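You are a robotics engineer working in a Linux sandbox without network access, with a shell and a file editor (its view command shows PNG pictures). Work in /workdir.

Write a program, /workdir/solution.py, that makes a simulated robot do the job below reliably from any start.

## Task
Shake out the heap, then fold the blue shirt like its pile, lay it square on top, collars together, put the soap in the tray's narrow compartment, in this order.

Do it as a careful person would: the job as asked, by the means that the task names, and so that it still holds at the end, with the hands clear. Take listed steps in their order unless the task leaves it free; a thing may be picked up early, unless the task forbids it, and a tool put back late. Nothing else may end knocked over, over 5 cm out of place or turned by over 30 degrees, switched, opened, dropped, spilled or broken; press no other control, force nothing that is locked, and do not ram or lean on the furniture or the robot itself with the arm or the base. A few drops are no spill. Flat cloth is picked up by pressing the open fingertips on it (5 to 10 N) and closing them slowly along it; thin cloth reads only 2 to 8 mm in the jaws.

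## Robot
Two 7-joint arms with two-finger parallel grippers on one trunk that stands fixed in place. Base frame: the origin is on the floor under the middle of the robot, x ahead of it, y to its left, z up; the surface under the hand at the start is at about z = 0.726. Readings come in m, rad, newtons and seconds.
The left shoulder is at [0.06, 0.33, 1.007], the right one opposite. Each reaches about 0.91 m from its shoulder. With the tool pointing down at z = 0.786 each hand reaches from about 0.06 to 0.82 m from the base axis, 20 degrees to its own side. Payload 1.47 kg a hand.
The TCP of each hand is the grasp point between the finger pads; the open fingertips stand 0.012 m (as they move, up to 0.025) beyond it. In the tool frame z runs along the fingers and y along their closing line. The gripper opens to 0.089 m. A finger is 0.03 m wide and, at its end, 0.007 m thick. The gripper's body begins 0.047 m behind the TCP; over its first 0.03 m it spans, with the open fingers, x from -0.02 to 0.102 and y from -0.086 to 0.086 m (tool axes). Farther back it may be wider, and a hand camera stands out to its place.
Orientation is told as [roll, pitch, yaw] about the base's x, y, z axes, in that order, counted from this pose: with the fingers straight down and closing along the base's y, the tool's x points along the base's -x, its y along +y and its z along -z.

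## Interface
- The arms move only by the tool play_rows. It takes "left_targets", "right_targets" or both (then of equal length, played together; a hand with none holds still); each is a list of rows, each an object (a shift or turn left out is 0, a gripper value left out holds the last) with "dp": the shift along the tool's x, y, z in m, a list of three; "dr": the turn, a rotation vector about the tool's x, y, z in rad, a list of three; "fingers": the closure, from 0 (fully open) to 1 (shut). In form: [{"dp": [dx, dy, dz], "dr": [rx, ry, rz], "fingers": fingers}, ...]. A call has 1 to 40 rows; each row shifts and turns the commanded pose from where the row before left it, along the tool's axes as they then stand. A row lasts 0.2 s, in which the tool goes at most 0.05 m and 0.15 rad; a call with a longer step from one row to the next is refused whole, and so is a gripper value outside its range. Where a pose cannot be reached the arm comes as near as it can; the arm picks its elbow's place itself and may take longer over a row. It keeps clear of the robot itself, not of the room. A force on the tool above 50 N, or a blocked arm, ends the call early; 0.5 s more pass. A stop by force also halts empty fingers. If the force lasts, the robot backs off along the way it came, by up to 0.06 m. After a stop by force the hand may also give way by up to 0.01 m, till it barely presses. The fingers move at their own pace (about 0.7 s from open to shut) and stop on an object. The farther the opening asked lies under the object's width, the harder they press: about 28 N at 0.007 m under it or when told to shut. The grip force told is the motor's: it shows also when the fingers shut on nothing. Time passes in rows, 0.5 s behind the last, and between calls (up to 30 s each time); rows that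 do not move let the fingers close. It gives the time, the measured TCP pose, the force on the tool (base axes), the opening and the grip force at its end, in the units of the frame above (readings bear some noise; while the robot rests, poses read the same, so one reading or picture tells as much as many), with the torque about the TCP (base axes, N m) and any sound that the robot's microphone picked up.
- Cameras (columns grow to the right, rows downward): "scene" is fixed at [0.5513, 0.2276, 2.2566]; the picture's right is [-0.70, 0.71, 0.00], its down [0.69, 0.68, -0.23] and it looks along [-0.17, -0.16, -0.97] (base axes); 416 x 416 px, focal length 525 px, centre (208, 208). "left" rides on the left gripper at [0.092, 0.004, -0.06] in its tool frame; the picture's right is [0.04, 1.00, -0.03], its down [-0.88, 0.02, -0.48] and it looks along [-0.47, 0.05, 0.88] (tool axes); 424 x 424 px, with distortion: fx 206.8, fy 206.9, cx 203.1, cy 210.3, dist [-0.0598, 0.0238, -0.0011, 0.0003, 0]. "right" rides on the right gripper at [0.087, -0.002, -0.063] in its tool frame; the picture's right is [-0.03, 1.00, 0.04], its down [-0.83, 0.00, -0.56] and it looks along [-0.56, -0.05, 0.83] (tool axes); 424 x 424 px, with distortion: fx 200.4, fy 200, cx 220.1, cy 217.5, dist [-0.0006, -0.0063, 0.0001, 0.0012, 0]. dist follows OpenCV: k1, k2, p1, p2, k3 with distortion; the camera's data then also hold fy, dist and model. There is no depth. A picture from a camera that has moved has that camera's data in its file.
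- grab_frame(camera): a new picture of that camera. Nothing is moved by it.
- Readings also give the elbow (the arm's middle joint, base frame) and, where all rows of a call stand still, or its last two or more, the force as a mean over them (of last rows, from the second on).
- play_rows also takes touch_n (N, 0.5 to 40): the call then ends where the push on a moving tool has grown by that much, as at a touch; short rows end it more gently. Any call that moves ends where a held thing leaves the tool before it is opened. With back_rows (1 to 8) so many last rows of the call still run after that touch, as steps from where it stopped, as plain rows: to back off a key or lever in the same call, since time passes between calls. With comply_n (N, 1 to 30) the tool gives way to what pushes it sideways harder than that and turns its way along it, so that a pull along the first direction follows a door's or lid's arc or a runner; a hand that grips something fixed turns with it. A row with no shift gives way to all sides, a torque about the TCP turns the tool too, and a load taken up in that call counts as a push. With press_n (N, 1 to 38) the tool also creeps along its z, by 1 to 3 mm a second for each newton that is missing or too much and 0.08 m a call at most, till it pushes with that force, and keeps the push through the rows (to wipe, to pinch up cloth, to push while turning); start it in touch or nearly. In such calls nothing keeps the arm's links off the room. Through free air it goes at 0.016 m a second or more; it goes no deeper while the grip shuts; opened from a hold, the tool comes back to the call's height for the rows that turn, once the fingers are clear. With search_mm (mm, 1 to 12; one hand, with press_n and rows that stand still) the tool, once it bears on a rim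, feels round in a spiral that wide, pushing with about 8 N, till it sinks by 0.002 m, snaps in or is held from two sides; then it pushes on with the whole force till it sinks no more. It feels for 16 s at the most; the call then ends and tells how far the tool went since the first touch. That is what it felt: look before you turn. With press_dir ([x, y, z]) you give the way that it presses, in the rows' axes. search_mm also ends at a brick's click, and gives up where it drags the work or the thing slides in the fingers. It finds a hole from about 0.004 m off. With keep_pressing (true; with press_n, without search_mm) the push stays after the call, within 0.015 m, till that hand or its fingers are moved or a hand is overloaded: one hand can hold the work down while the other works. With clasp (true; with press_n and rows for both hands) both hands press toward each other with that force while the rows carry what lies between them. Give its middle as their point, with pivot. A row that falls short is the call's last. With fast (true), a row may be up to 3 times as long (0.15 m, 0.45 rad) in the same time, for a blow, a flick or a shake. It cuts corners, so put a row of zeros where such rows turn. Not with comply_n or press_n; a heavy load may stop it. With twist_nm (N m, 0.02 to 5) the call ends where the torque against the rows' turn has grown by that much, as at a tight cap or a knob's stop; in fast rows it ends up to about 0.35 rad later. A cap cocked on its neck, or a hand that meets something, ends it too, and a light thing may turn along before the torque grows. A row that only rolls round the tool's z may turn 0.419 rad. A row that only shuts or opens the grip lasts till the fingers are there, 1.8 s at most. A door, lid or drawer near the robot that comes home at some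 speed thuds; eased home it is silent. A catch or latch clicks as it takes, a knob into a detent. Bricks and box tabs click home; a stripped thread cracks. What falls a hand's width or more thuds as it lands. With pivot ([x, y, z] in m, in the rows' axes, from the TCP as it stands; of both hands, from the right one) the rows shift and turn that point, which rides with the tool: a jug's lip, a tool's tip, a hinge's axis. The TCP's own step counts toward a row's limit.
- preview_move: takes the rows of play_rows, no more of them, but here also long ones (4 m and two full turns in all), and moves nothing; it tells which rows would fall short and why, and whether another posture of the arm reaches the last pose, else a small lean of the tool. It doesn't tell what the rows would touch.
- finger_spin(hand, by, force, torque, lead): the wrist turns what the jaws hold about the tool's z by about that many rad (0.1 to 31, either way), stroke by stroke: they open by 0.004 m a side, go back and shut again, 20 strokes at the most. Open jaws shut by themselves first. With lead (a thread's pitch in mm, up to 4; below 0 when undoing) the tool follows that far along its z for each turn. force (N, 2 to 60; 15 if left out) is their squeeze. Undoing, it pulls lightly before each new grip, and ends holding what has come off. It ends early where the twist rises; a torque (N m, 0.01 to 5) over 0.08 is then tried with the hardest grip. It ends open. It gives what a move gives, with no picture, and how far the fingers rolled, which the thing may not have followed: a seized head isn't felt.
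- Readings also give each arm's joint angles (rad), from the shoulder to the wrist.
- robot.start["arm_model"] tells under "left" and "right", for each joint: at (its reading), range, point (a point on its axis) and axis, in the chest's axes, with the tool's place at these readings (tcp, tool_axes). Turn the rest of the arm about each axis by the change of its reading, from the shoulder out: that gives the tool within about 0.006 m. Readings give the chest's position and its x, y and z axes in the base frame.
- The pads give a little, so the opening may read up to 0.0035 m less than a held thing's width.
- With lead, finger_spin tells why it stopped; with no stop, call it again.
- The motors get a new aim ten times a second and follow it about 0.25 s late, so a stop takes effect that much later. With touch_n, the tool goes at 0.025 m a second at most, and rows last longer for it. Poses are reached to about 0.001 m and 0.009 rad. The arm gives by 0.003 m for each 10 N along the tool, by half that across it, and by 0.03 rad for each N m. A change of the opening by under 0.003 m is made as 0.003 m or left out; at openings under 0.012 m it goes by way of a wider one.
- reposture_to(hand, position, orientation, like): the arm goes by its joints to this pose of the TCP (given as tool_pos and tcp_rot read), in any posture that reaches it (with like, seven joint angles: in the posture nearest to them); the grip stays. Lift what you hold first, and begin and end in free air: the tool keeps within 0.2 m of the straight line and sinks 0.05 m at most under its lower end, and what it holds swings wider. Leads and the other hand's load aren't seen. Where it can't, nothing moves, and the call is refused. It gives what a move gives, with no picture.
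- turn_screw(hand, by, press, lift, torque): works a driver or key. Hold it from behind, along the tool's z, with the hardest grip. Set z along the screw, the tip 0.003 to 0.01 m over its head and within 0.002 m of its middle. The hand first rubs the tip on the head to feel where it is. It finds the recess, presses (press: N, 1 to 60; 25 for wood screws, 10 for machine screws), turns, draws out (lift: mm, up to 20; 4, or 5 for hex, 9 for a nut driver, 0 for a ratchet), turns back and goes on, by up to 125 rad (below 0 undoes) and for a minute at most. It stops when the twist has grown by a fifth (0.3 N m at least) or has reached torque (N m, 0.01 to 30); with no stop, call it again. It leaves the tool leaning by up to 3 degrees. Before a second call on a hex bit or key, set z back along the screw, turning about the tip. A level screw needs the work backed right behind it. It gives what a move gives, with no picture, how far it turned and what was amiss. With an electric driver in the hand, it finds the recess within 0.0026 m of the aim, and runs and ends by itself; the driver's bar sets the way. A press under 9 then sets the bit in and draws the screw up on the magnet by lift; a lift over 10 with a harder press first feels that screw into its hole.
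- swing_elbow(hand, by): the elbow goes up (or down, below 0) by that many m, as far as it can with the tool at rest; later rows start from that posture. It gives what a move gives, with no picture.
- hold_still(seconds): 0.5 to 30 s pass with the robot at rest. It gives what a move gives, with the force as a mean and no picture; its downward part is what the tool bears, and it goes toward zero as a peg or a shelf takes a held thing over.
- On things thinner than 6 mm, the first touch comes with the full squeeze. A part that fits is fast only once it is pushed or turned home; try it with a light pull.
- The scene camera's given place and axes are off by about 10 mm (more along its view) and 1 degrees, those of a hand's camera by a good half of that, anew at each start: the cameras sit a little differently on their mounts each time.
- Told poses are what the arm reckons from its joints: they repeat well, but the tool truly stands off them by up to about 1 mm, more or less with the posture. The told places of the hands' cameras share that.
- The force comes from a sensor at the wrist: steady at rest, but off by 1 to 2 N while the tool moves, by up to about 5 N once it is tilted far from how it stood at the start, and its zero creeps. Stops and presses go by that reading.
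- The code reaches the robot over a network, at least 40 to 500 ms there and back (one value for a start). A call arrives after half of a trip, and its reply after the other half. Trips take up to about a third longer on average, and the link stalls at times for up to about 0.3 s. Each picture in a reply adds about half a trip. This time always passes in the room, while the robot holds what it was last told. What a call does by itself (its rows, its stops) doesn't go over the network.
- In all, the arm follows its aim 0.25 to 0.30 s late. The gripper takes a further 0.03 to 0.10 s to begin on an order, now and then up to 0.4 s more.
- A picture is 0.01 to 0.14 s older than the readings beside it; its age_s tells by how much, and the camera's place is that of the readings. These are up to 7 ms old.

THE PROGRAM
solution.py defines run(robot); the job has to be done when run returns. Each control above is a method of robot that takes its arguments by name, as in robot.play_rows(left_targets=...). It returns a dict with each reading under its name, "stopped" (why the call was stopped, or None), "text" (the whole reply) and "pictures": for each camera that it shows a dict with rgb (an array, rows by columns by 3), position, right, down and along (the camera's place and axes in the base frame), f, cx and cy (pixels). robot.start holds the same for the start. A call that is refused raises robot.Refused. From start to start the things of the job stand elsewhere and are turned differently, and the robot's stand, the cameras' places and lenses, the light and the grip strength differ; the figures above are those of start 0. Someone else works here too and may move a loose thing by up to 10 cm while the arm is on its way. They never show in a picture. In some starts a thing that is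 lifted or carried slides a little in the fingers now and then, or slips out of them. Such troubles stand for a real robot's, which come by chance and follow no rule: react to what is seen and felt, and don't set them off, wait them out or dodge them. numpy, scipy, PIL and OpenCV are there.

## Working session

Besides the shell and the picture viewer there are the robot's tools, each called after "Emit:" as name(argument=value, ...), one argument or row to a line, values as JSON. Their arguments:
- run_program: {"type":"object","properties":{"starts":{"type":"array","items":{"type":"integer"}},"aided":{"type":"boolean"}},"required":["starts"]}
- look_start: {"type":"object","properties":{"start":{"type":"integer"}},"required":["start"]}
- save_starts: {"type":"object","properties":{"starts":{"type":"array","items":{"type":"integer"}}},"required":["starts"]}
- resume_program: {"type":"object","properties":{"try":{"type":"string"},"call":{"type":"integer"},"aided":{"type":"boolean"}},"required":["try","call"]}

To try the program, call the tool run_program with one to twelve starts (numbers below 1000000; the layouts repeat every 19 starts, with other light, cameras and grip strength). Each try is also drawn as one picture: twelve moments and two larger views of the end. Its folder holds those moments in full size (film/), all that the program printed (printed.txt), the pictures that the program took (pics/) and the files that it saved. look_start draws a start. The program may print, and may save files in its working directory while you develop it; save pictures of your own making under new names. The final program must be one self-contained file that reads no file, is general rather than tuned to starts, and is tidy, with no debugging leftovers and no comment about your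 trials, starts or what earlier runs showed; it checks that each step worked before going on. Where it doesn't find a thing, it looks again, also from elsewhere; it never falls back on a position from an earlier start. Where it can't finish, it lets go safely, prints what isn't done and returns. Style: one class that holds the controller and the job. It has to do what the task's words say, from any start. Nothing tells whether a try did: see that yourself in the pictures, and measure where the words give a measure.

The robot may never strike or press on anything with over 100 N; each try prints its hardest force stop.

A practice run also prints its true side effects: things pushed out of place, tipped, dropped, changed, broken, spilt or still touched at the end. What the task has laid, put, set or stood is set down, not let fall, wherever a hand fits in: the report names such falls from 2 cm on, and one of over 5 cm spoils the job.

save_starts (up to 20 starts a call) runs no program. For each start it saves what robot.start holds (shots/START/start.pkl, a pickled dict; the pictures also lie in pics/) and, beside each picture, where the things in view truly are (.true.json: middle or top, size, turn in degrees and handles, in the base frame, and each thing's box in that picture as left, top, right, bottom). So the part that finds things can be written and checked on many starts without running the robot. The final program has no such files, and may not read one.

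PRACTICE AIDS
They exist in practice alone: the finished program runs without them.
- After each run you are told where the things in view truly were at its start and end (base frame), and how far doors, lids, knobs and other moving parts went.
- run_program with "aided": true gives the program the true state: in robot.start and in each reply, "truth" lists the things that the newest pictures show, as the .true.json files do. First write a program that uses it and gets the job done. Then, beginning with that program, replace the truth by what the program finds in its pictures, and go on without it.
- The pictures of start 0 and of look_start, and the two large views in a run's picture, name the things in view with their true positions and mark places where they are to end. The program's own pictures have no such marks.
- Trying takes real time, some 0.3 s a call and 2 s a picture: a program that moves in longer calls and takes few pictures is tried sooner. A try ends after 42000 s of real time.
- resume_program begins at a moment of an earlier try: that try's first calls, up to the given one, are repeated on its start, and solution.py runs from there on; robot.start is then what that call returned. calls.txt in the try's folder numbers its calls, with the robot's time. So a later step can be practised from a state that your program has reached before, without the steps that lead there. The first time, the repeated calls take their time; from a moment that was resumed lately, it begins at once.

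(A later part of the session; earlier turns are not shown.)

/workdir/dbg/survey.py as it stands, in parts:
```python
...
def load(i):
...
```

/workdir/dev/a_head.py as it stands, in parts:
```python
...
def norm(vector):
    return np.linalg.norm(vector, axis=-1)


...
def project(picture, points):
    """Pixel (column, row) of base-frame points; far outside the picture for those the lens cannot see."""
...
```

View /workdir/dbg/t.png

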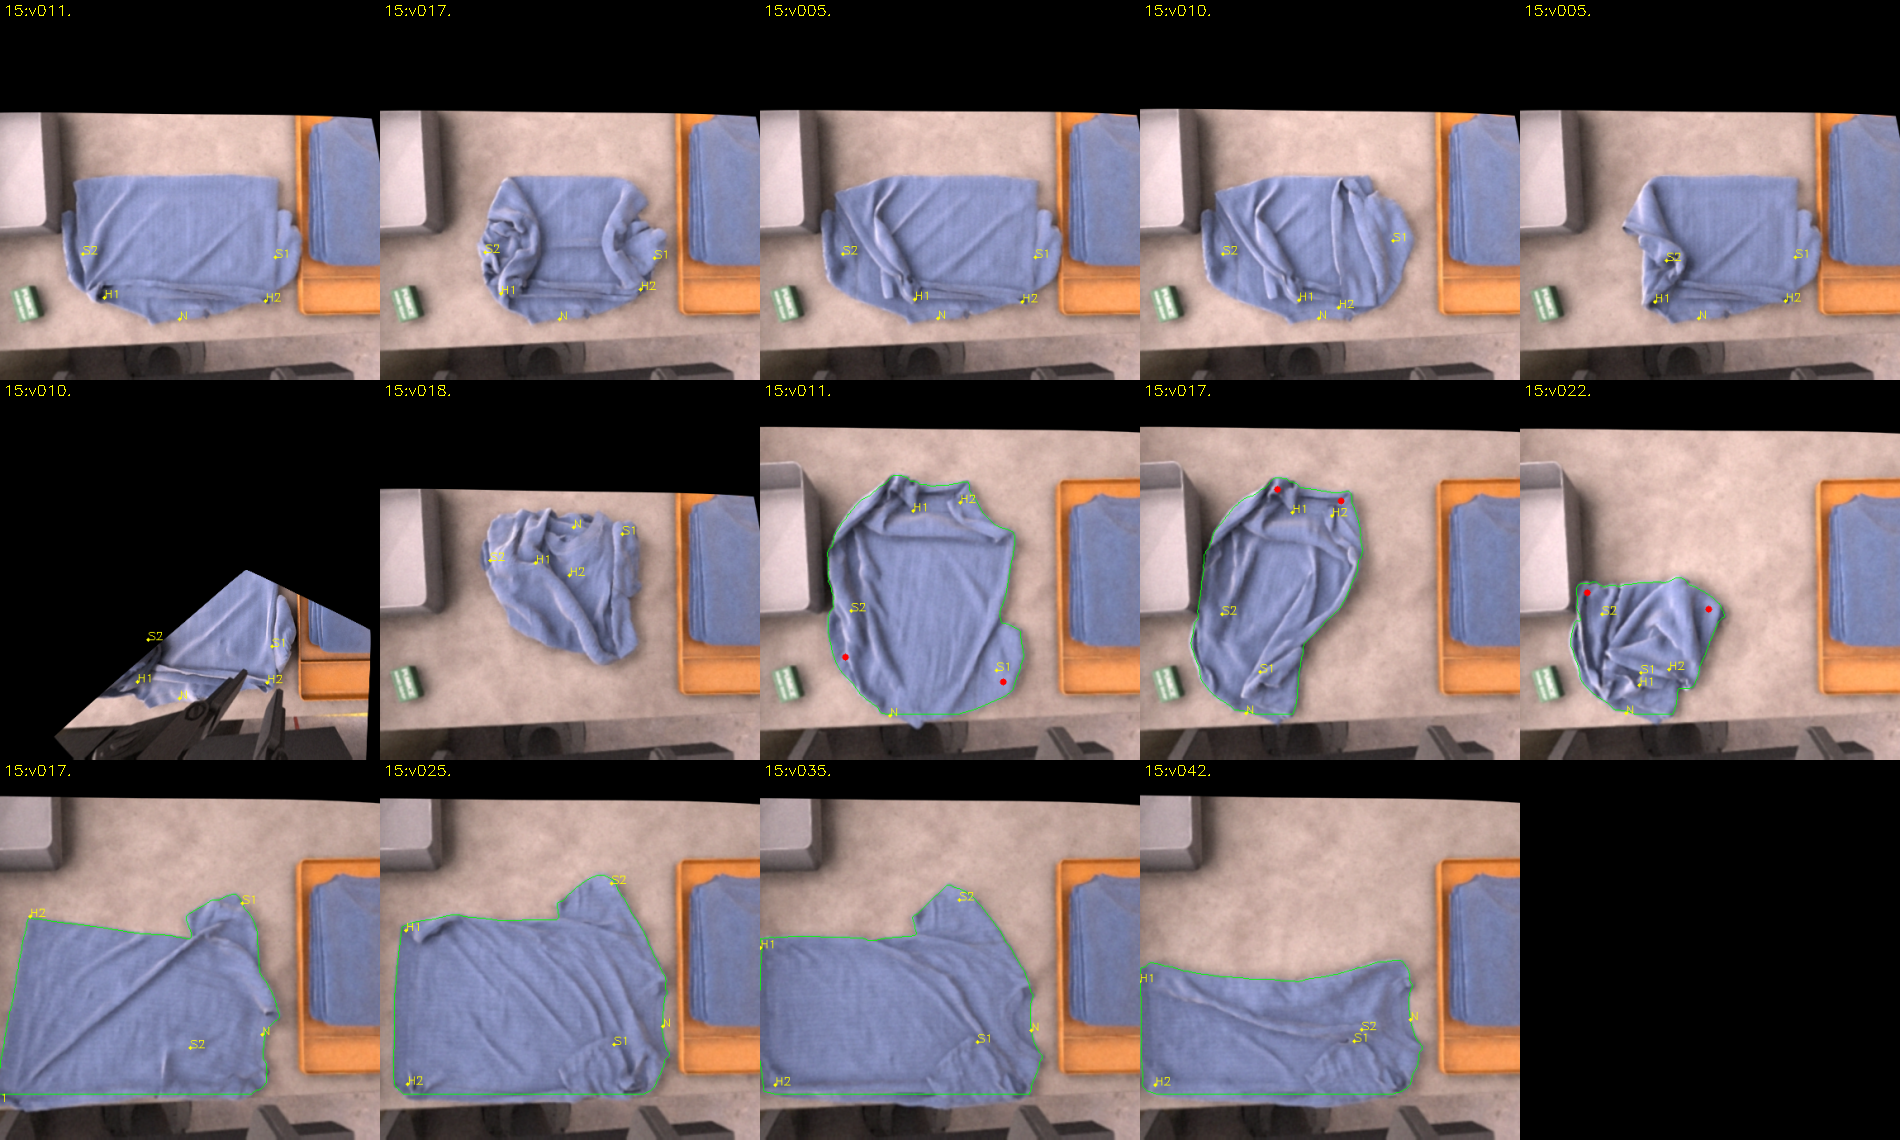

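```bash
mkdir -p /workdir/sim && cd /workdir/sim && cat > jit.py <<'EOF'
"""tiny Python-subset -> x86-64 (AVX-512VL, 4-float vectors) compiler for the local cloth model"""
import ast, inspect, textwrap, ctypes, mmap, struct, collections, numpy as np
ARENA = np.zeros(96 << 20, np.uint8); BASE = ARENA.ctypes.data; _top = [(-BASE) % 64 + 64]
def alloc(shape, dtype=np.float32):
    n = int(np.prod(shape)) * 4; o = _top[0]; _top[0] += (n + 127) // 64 * 64
    return ARENA[o:o + n].view(dtype).reshape(shape)
def off(a): return a.ctypes.data - BASE
_c = {}
def const(v):
    if v not in _c: _c[v] = alloc(4); _c[v][:] = v
    return ('m', None, off(_c[v]))
ABSM = alloc(4, np.int32); ABSM[:] = 0x7fffffff; CSR = alloc(4, np.int32); CSR[1] = 0x9fc0
I32 = lambda v: struct.pack('<i', v)
class C:
    def __init__(s, fn):
        s.g = fn.__globals__; s.b = bytearray(); s.lab = {}; s.fix = []; s.nl = 0; s.loops = []
        body = s.inline(s.parse(fn)); s.iv = {}; s.fv = {}; s.use = collections.Counter(); s.types = {}
        s.scan(body, 1); regs = [3, 5, 6, 8, 9, 10, 11, 12, 13, 14, 15]; fr = list(range(31, 7, -1))
        for n, _ in s.use.most_common():
            if s.types.get(n) == 'i': s.iv[n] = regs.pop(0) if regs else ('m', None, off(alloc(1)))
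            elif s.types.get(n) == 'f': s.fv[n] = fr.pop(0) if fr else ('m', None, off(alloc(4)))
        s.b += b'\x53\x55\x41\x54\x41\x55\x41\x56\x41\x57\xc5\xf8\x77'
        s.op(b'\x0f\xae', 3, ('m', None, off(CSR))); s.op(b'\x0f\xae', 2, ('m', None, off(CSR) + 4))
        s.block(body); s.op(b'\x0f\xae', 2, ('m', None, off(CSR)))
        s.b += b'\x41\x5f\x41\x5e\x41\x5d\x41\x5c\x5d\x5b\xc3'
        for p, l in s.fix: s.b[p:p + 4] = I32(s.lab[l] - p - 4)
    def parse(s, fn): return ast.parse(textwrap.dedent(inspect.getsource(fn))).body[0].body
    def inline(s, body):
        out = []
        for n in body:
            if isinstance(n, ast.Expr):
                if isinstance(n.value, ast.Call): out += s.inline(s.parse(s.g[n.value.func.id]))
                continue
            for f in ('body', 'orelse'):
                if hasattr(n, f): setattr(n, f, s.inline(getattr(n, f)))
            out.append(n)
        return out
    def scan(s, body, w):
        for n in body:
            if isinstance(n, ast.For): s.types[n.target.id] = 'i'; s.use[n.target.id] += 6 * w; s.scan(n.body, w * 3)
            elif isinstance(n, (ast.If, ast.While)): s.count(n.test, w); s.scan(n.body, w * .7); s.scan(n.orelse, w * .5)
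            else:
                if isinstance(n, ast.Assign) and isinstance(n.targets[0], ast.Name):
                    t = s.ty(n.value); assert s.types.setdefault(n.targets[0].id, t) == t, n.targets[0].id
                s.count(n, w)
    def count(s, n, w):
        for m in ast.walk(n):
            if isinstance(m, ast.Name): s.use[m.id] += w
    def val(s, n):
        if isinstance(n, ast.Constant): return n.value
        if isinstance(n, ast.Name) and n.id not in s.types: return s.g[n.id]
        if isinstance(n, ast.UnaryOp) and s.val(n.operand) is not None: return -s.val(n.operand)
    def ty(s, n):
        v = s.val(n)
        if v is not None: return 'i' if isinstance(v, int) else 'f'
        if isinstance(n, ast.Name): return s.types[n.id]
        if isinstance(n, ast.Subscript): return 'i' if s.g[n.value.id].dtype == np.int32 else 'f'
        if isinstance(n, ast.BinOp): return 'i' if s.ty(n.left) == s.ty(n.right) == 'i' else 'f'
        if isinstance(n, ast.UnaryOp): return s.ty(n.operand)
        return 'i' if n.func.id == 'int' else 'f'
    def modrm(s, r, m):
        if isinstance(m, int): return bytes([0xc0 | (r & 7) << 3 | m & 7]), m >> 4 & 1, m >> 3 & 1
        if m[1] is None: return bytes([0x87 | (r & 7) << 3]) + I32(m[2]), 0, 0
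        return bytes([0x84 | (r & 7) << 3, m[3] << 6 | (m[1] & 7) << 3 | 7]) + I32(m[2]), m[1] >> 3, 0
    def op(s, code, r, m):
        t, x, b = s.modrm(r, m); s.b += bytes([0x40 | (r >> 3) << 2 | x << 1 | b]) + code + t
    def ev(s, code, r, v, m, mm=1, pp=0, imm=None):
        t, x, b = s.modrm(r, m)
        s.b += bytes([0x62, (~r >> 3 & 1) << 7 | (1 - x) << 6 | (1 - b) << 5 | (~r >> 4 & 1) << 4 | mm, (~v & 15) << 3 | 4 | pp, (~v >> 4 & 1) << 3, code]) + t
        if imm is not None: s.b.append(imm)
        return r
    def movi(s, r, o):
        if o == r: return r
        if isinstance(o, tuple) and o[0] == 'k': s.op(b'\xc7', 0, r); s.b += I32(o[1])
        elif isinstance(r, int): s.op(b'\x8b', r, o)
        else: s.op(b'\x89', o, r)
        return r
    def ri(s, n, t):
        o = s.gi(n, t); return o if isinstance(o, int) else s.movi(t, o)
    def addr(s, n, t):
        a = s.g[n.value.id]; ix = n.slice.elts if isinstance(n.slice, ast.Tuple) else [n.slice]
        o = off(a) + sum(s.val(k) * st for k, st in zip(ix[1:], a.strides[1:])); st = a.strides[0]
        if s.val(ix[0]) is not None: return ('m', None, o + st * s.val(ix[0]))
        assert t < 3
        if st in (4, 8): return ('m', s.ri(ix[0], t), o, 2 if st == 4 else 3)
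        s.movi(t, s.gi(ix[0], t)); assert st & st - 1 == 0; s.op(b'\xc1', 4, t); s.b.append(st.bit_length() - 1); return ('m', t, o, 0)
    def gi(s, n, t):
        v = s.val(n)
        if v is not None: return ('k', v)
        if isinstance(n, ast.Name): return s.iv[n.id]
        if isinstance(n, ast.Subscript): return s.addr(n, t)
        assert t < 3
        if isinstance(n, ast.Call): assert t == 0; s.ev(0x2c, t, 0, s.rf(n.args[0], 0), pp=2); return t
        s.movi(t, s.gi(n.left, t)); s.alu(type(n.op), t, s.gi(n.right, t + 1)); return t
    def alu(s, k, r, o):
        imm = isinstance(o, tuple) and o[0] == 'k'
        if k is ast.Mult:
            if imm: s.op(b'\x69', r, r); s.b += I32(o[1])
            else: s.op(b'\x0f\xaf', r, o)
            return
        e = {ast.Add: 0, ast.BitOr: 1, ast.BitAnd: 4, ast.Sub: 5, 'cmp': 7}[k]
        if imm: s.op(b'\x81', e, r); s.b += I32(o[1])
        else: s.op(bytes([e * 8 + 3]), r, o)
    def rf(s, n, t):
        o = s.gf(n, t); return o if isinstance(o, int) else s.ev(0x10, t, 0, o)
    def perm(s, d, o, k): return s.ev(4, d, 0, o, 3, 1, k)
    def gf(s, n, t, d=None):
        assert t < 8; d = t if d is None else d; v = s.val(n)
        if v is not None: return const(v if isinstance(v, tuple) else float(v))
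        if isinstance(n, ast.Name): return s.fv[n.id]
        if isinstance(n, ast.Subscript):
            m = s.addr(n, 0); return m if s.isvec(n) else s.ev(0x18, d, 0, m, 2, 1)
        if isinstance(n, ast.UnaryOp): return s.ev(0x59, d, s.rf(n.operand, t), const(-1.))
        if isinstance(n, ast.BinOp):
            a = s.rf(n.left, t); return s.ev({ast.Add: 0x58, ast.Mult: 0x59, ast.Sub: 0x5c, ast.Div: 0x5e}[type(n.op)], d, a, s.gf(n.right, t + (a == t)))
        f, A = n.func.id, n.args
        if f == 'float': s.ev(0x7c, t, 0, s.ri(A[0], 0), 2, 1); return s.ev(0x5b, d, 0, t)
        a = s.rf(A[0], t)
        if f in ('min', 'max'): return s.ev(0x5d if f == 'min' else 0x5f, d, a, s.gf(A[1], t + 1))
        if f == 'sqrt': return s.ev(0x51, d, 0, a)
        if f == 'rsqrt': return s.ev(0x4e, d, 0, a, 2, 1)
        if f == 'rcp': return s.ev(0x4c, d, 0, a, 2, 1)
        if f == 'abs': return s.ev(0x54, d, a, ('m', None, off(ABSM)))
        if f == 'sat': s.ev(0x5f, t, a, const(0.)); return s.ev(0x5d, d, t, const(1.))
        if f in ('lx', 'ly', 'lz'): return s.perm(d, a, 0x55 * 'xyz'.index(f[1]))
        assert t + 3 < 8
        if f == 'dot':
            s.ev(0x59, t, a, s.gf(A[1], t + 1)); s.perm(t + 1, t, 0x49); s.perm(t + 2, t, 0x92); s.ev(0x58, t, t, t + 1); return s.ev(0x58, d, t, t + 2)
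        if f == 'cross':
            b = s.rf(A[1], t + 1); s.perm(t + 2, b, 0xc9); s.perm(t + 3, a, 0xc9); s.ev(0x59, t + 2, t + 2, a); s.ev(0x59, t + 3, t + 3, b)
            s.ev(0x5c, t, t + 2, t + 3); return s.perm(d, t, 0xc9)
        raise NameError(f)
    def isvec(s, n): return s.g[n.value.id].ndim > (len(n.slice.elts) if isinstance(n.slice, ast.Tuple) else 1)
    def new(s): s.nl += 1; return s.nl
    def put(s, l): s.lab[l] = len(s.b)
    def jmp(s, l, cc=None): s.b += b'\xe9' if cc is None else bytes([15, 0x80 + cc]); s.fix.append((len(s.b), l)); s.b += I32(0)
    def cond(s, n, l, when):
        if isinstance(n, ast.UnaryOp): return s.cond(n.operand, l, not when)
        if isinstance(n, ast.BoolOp):
            if isinstance(n.op, ast.Or) == when:
                for v in n.values: s.cond(v, l, when)
            else:
                e = s.new()
                for v in n.values[:-1]: s.cond(v, e, not when)
                s.cond(n.values[-1], l, when); s.put(e)
            return
        if isinstance(n, ast.Call):   # anyneg(v)
            s.ev(0x39, 1, 0, s.rf(n.args[0], 0), 2, 2); s.b += b'\xc5\xf8\x93\xc1\xa8\x07'; cc = 5
        elif s.ty(n.left) == 'i':
            s.alu('cmp', s.ri(n.left, 0), s.gi(n.comparators[0], 1)); cc = {ast.Lt: 12, ast.GtE: 13, ast.LtE: 14, ast.Gt: 15, ast.Eq: 4, ast.NotEq: 5}[type(n.ops[0])]
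        else:
            s.ev(0x2e, s.rf(n.left, 0), 0, s.gf(n.comparators[0], 1)); cc = {ast.Lt: 2, ast.GtE: 3, ast.LtE: 6, ast.Gt: 7}[type(n.ops[0])]
        s.jmp(l, cc if when else cc ^ 1)
    def block(s, body):
        for n in body:
            if isinstance(n, ast.AugAssign): n = ast.Assign([n.target], ast.BinOp(n.target, n.op, n.value))
            if isinstance(n, ast.Assign):
                T = n.targets[0]
                if s.ty(T) == 'i':
                    if isinstance(T, ast.Name) and isinstance(s.iv[T.id], int): s.movi(s.iv[T.id], s.gi(n.value, 0))
                    else: r = s.ri(n.value, 0); s.movi(s.gi(T, 1), r)
                elif isinstance(T, ast.Name):
                    d = s.fv[T.id]
                    if isinstance(d, int):
                        o = s.gf(n.value, 0, d)
                        if o != d: s.ev(0x10, d, 0, o)
                    else: s.ev(0x11, s.rf(n.value, 0), 0, d)
                else: r = s.rf(n.value, 0); s.ev(0x11, r, 0, s.addr(T, 0), pp=0 if s.isvec(T) else 2)
            elif isinstance(n, ast.If):
                a, b = s.new(), s.new(); s.cond(n.test, a, False); s.block(n.body)
                if n.orelse: s.jmp(b)
                s.put(a); s.block(n.orelse); s.put(b)
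            elif isinstance(n, ast.For):
                A = n.iter.args; v = s.iv[n.target.id]; top, nxt, test, end = [s.new() for _ in range(4)]
                s.movi(v, s.ri(A[0], 0) if len(A) > 1 else ('k', 0)); s.jmp(test); s.put(top)
                s.loops.append((nxt, end)); s.block(n.body); s.loops.pop(); s.put(nxt); s.alu(ast.Add, v, ('k', 1)); s.put(test)
                s.cond(ast.Compare(n.target, [ast.Lt()], [A[-1]]), top, True); s.put(end)
            elif isinstance(n, ast.Continue): s.jmp(s.loops[-1][0])
            elif isinstance(n, ast.Break): s.jmp(s.loops[-1][1])
            else: raise SyntaxError(ast.dump(n))
_keep = []
def jit(fn):
    code = C(fn).b; m = mmap.mmap(-1, len(code), prot=7); m.write(code); _keep.append(m)
    f = ctypes.CFUNCTYPE(None, ctypes.c_void_p)(ctypes.addressof(ctypes.c_char.from_buffer(m)))
    return lambda: f(BASE)
EOF
cat > tj.py <<'EOF'
from jit import *
A=alloc((10,4));B=alloc((10,4));O=alloc((10,4));S=alloc(10);I=alloc(10,np.int32)
A[:]=np.random.randn(10,4);B[:]=np.random.randn(10,4)
@jit
def f():
    k=0
    for i in range(10):
        a=A[i]; O[i]=cross(a,B[i])+float(i)*2; S[i]=sqrt(dot(a,a))-lz(a)
        if anyneg(a+1) or i==3: I[k]=i*3+1; k+=1
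f(); print(abs(O[:,:3]-np.cross(A[:,:3],B[:,:3])-2*np.arange(10)[:,None]).max(), abs(S-np.linalg.norm(A[:,:3],axis=1)+A[:,2]).max(), I, np.nonzero((A[:,:3]<-1).any(1))[0]*3+1)
EOF
python3 tj.py; lscpu | grep -E 'Model name|MHz|Thread|L2'
cd /workdir; python3 - <<'EOF'
import pickle,numpy as np
h=pickle.load(open('runs/019_start15/hist.pkl','rb'))
for n,k,r,f in h[-1:]:
    for t in r['truth']: print(t)
for i in range(20): print(i,np.round(pickle.load(open(f'shots/{i}/start.pkl','rb'))['pictures']['scene']['position'],2),end='; ')
EOF
```

```text
9.5367431640625e-07 1.1920929e-07 [ 4 10 16 19 22  0  0  0  0  0] [ 4 16 19 22]
{'name': 'blue shirt', 'centre': [0.556, -0.529, 0.778], 'corners': [[0.39, -0.641, 0.789], [0.618, -0.722, 0.754], [0.662, -0.34, 0.74], [0.424, -0.386, 0.763]], 'top_z': 0.81, 'own_corners': [[0.751, -0.497, 0.772], [0.648, -0.667, 0.784], [0.649, -0.505, 0.787], [0.598, -0.496, 0.789]], 'lies_open': 0.31, 'neck': [0.73, -0.485, 0.782]}
{'name': 'soap', 'centre': [0.358, 0.429, 0.738], 'size': [0.078, 0.047, 0.028], 'yaw': 86.0, 'tilt': 0, 'foot_top_z': [0.724, 0.752]}
{'name': "tray's narrow compartment", 'top': [0.339, -0.519, 0.728], 'size': [0.323, 0.081], 'yaw': -94.0}
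{'name': 'folded blue shirt', 'centre': [0.587, -0.541, 0.758], 'size': [0.286, 0.372, 0.02], 'yaw': -93.0, 'tilt': 0, 'foot_top_z': [0.748, 0.768]}
{'name': 'orange van tray', 'centre': [0.548, -0.535, 0.734], 'size': [0.333, 0.51, 0.019], 'yaw': -94.0, 'tilt': 0, 'foot_top_z': [0.724, 0.743]}
{'name': 'folded blue shirt', 'centre': [0.604, -0.54, 0.737], 'size': [0.286, 0.372, 0.02], 'yaw': -96.0, 'tilt': 0, 'foot_top_z': [0.725, 0.75]}
0 [0.55 0.23 2.26]; 1 [ 0.24 -0.22  1.94]; 2 [ 0.66 -0.16  1.87]; 3 [ 0.2  -0.21  1.89]; 4 [ 0.65 -0.21  1.91]; 5 [ 0.02 -0.16  1.93]; 6 [ 0.55 -0.06  1.9 ]; 7 [ 0.68 -0.01  2.22]; 8 [ 0.45 -0.22  2.28]; 9 [ 0.6  -0.17  1.86]; 10 [ 0.76 -0.11  2.19]; 11 [0.52 0.09 1.91]; 12 [0.87 0.01 2.13]; 13 [ 0.3  -0.28  1.94]; 14 [ 0.49 -0.46  1.91]; 15 [ 0.76 -0.25  2.17]; 16 [ 0.45 -0.57  1.86]; 17 [ 0.13 -0.03  1.91]; 18 [ 0.13 -0.4   1.94]; 19 [ 0.68 -0.26  1.88]; bash: lscpu: command not found
```

```bash
cd /workdir; cat > dbg/zoom.py <<'EOF'
import pickle,sys,numpy as np,cv2
sys.path.insert(0,'/workdir/dev')
from a_head import project
ims=[]
for run,n in [('019',24),('019',16),('017',24),('017',15)]:
    name,k,r,f=pickle.load(open(f'/workdir/runs/{run}_start15/hist.pkl','rb'))[n-1]
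    p=r['pictures']['left']; c,s=np.cos(f['turn']),np.sin(f['turn'])
    U,V=np.meshgrid(np.arange(.56,-.06,-.001),np.arange(.52,-.28,-.001),indexing='ij')
    P=np.stack([c*U-s*V,s*U+c*V,U*0+.004],-1)+f['origin']
    im=cv2.remap(p['rgb'][...,::-1].copy(),project(p,P).astype(np.float32),None,cv2.INTER_CUBIC)
    im=np.clip((im.astype(float)-70)*2,0,255).astype(np.uint8)
    for a in range(20,800,100):
        for b in range(60,620,100): cv2.circle(im,(a,b),2,(0,0,255),-1)
    ims.append(im)
cv2.imwrite('/workdir/dbg/t.png',np.vstack([np.hstack(ims[:2]),np.hstack(ims[2:])]))
EOF
python3 dbg/zoom.py
```

```text
(no output)
```

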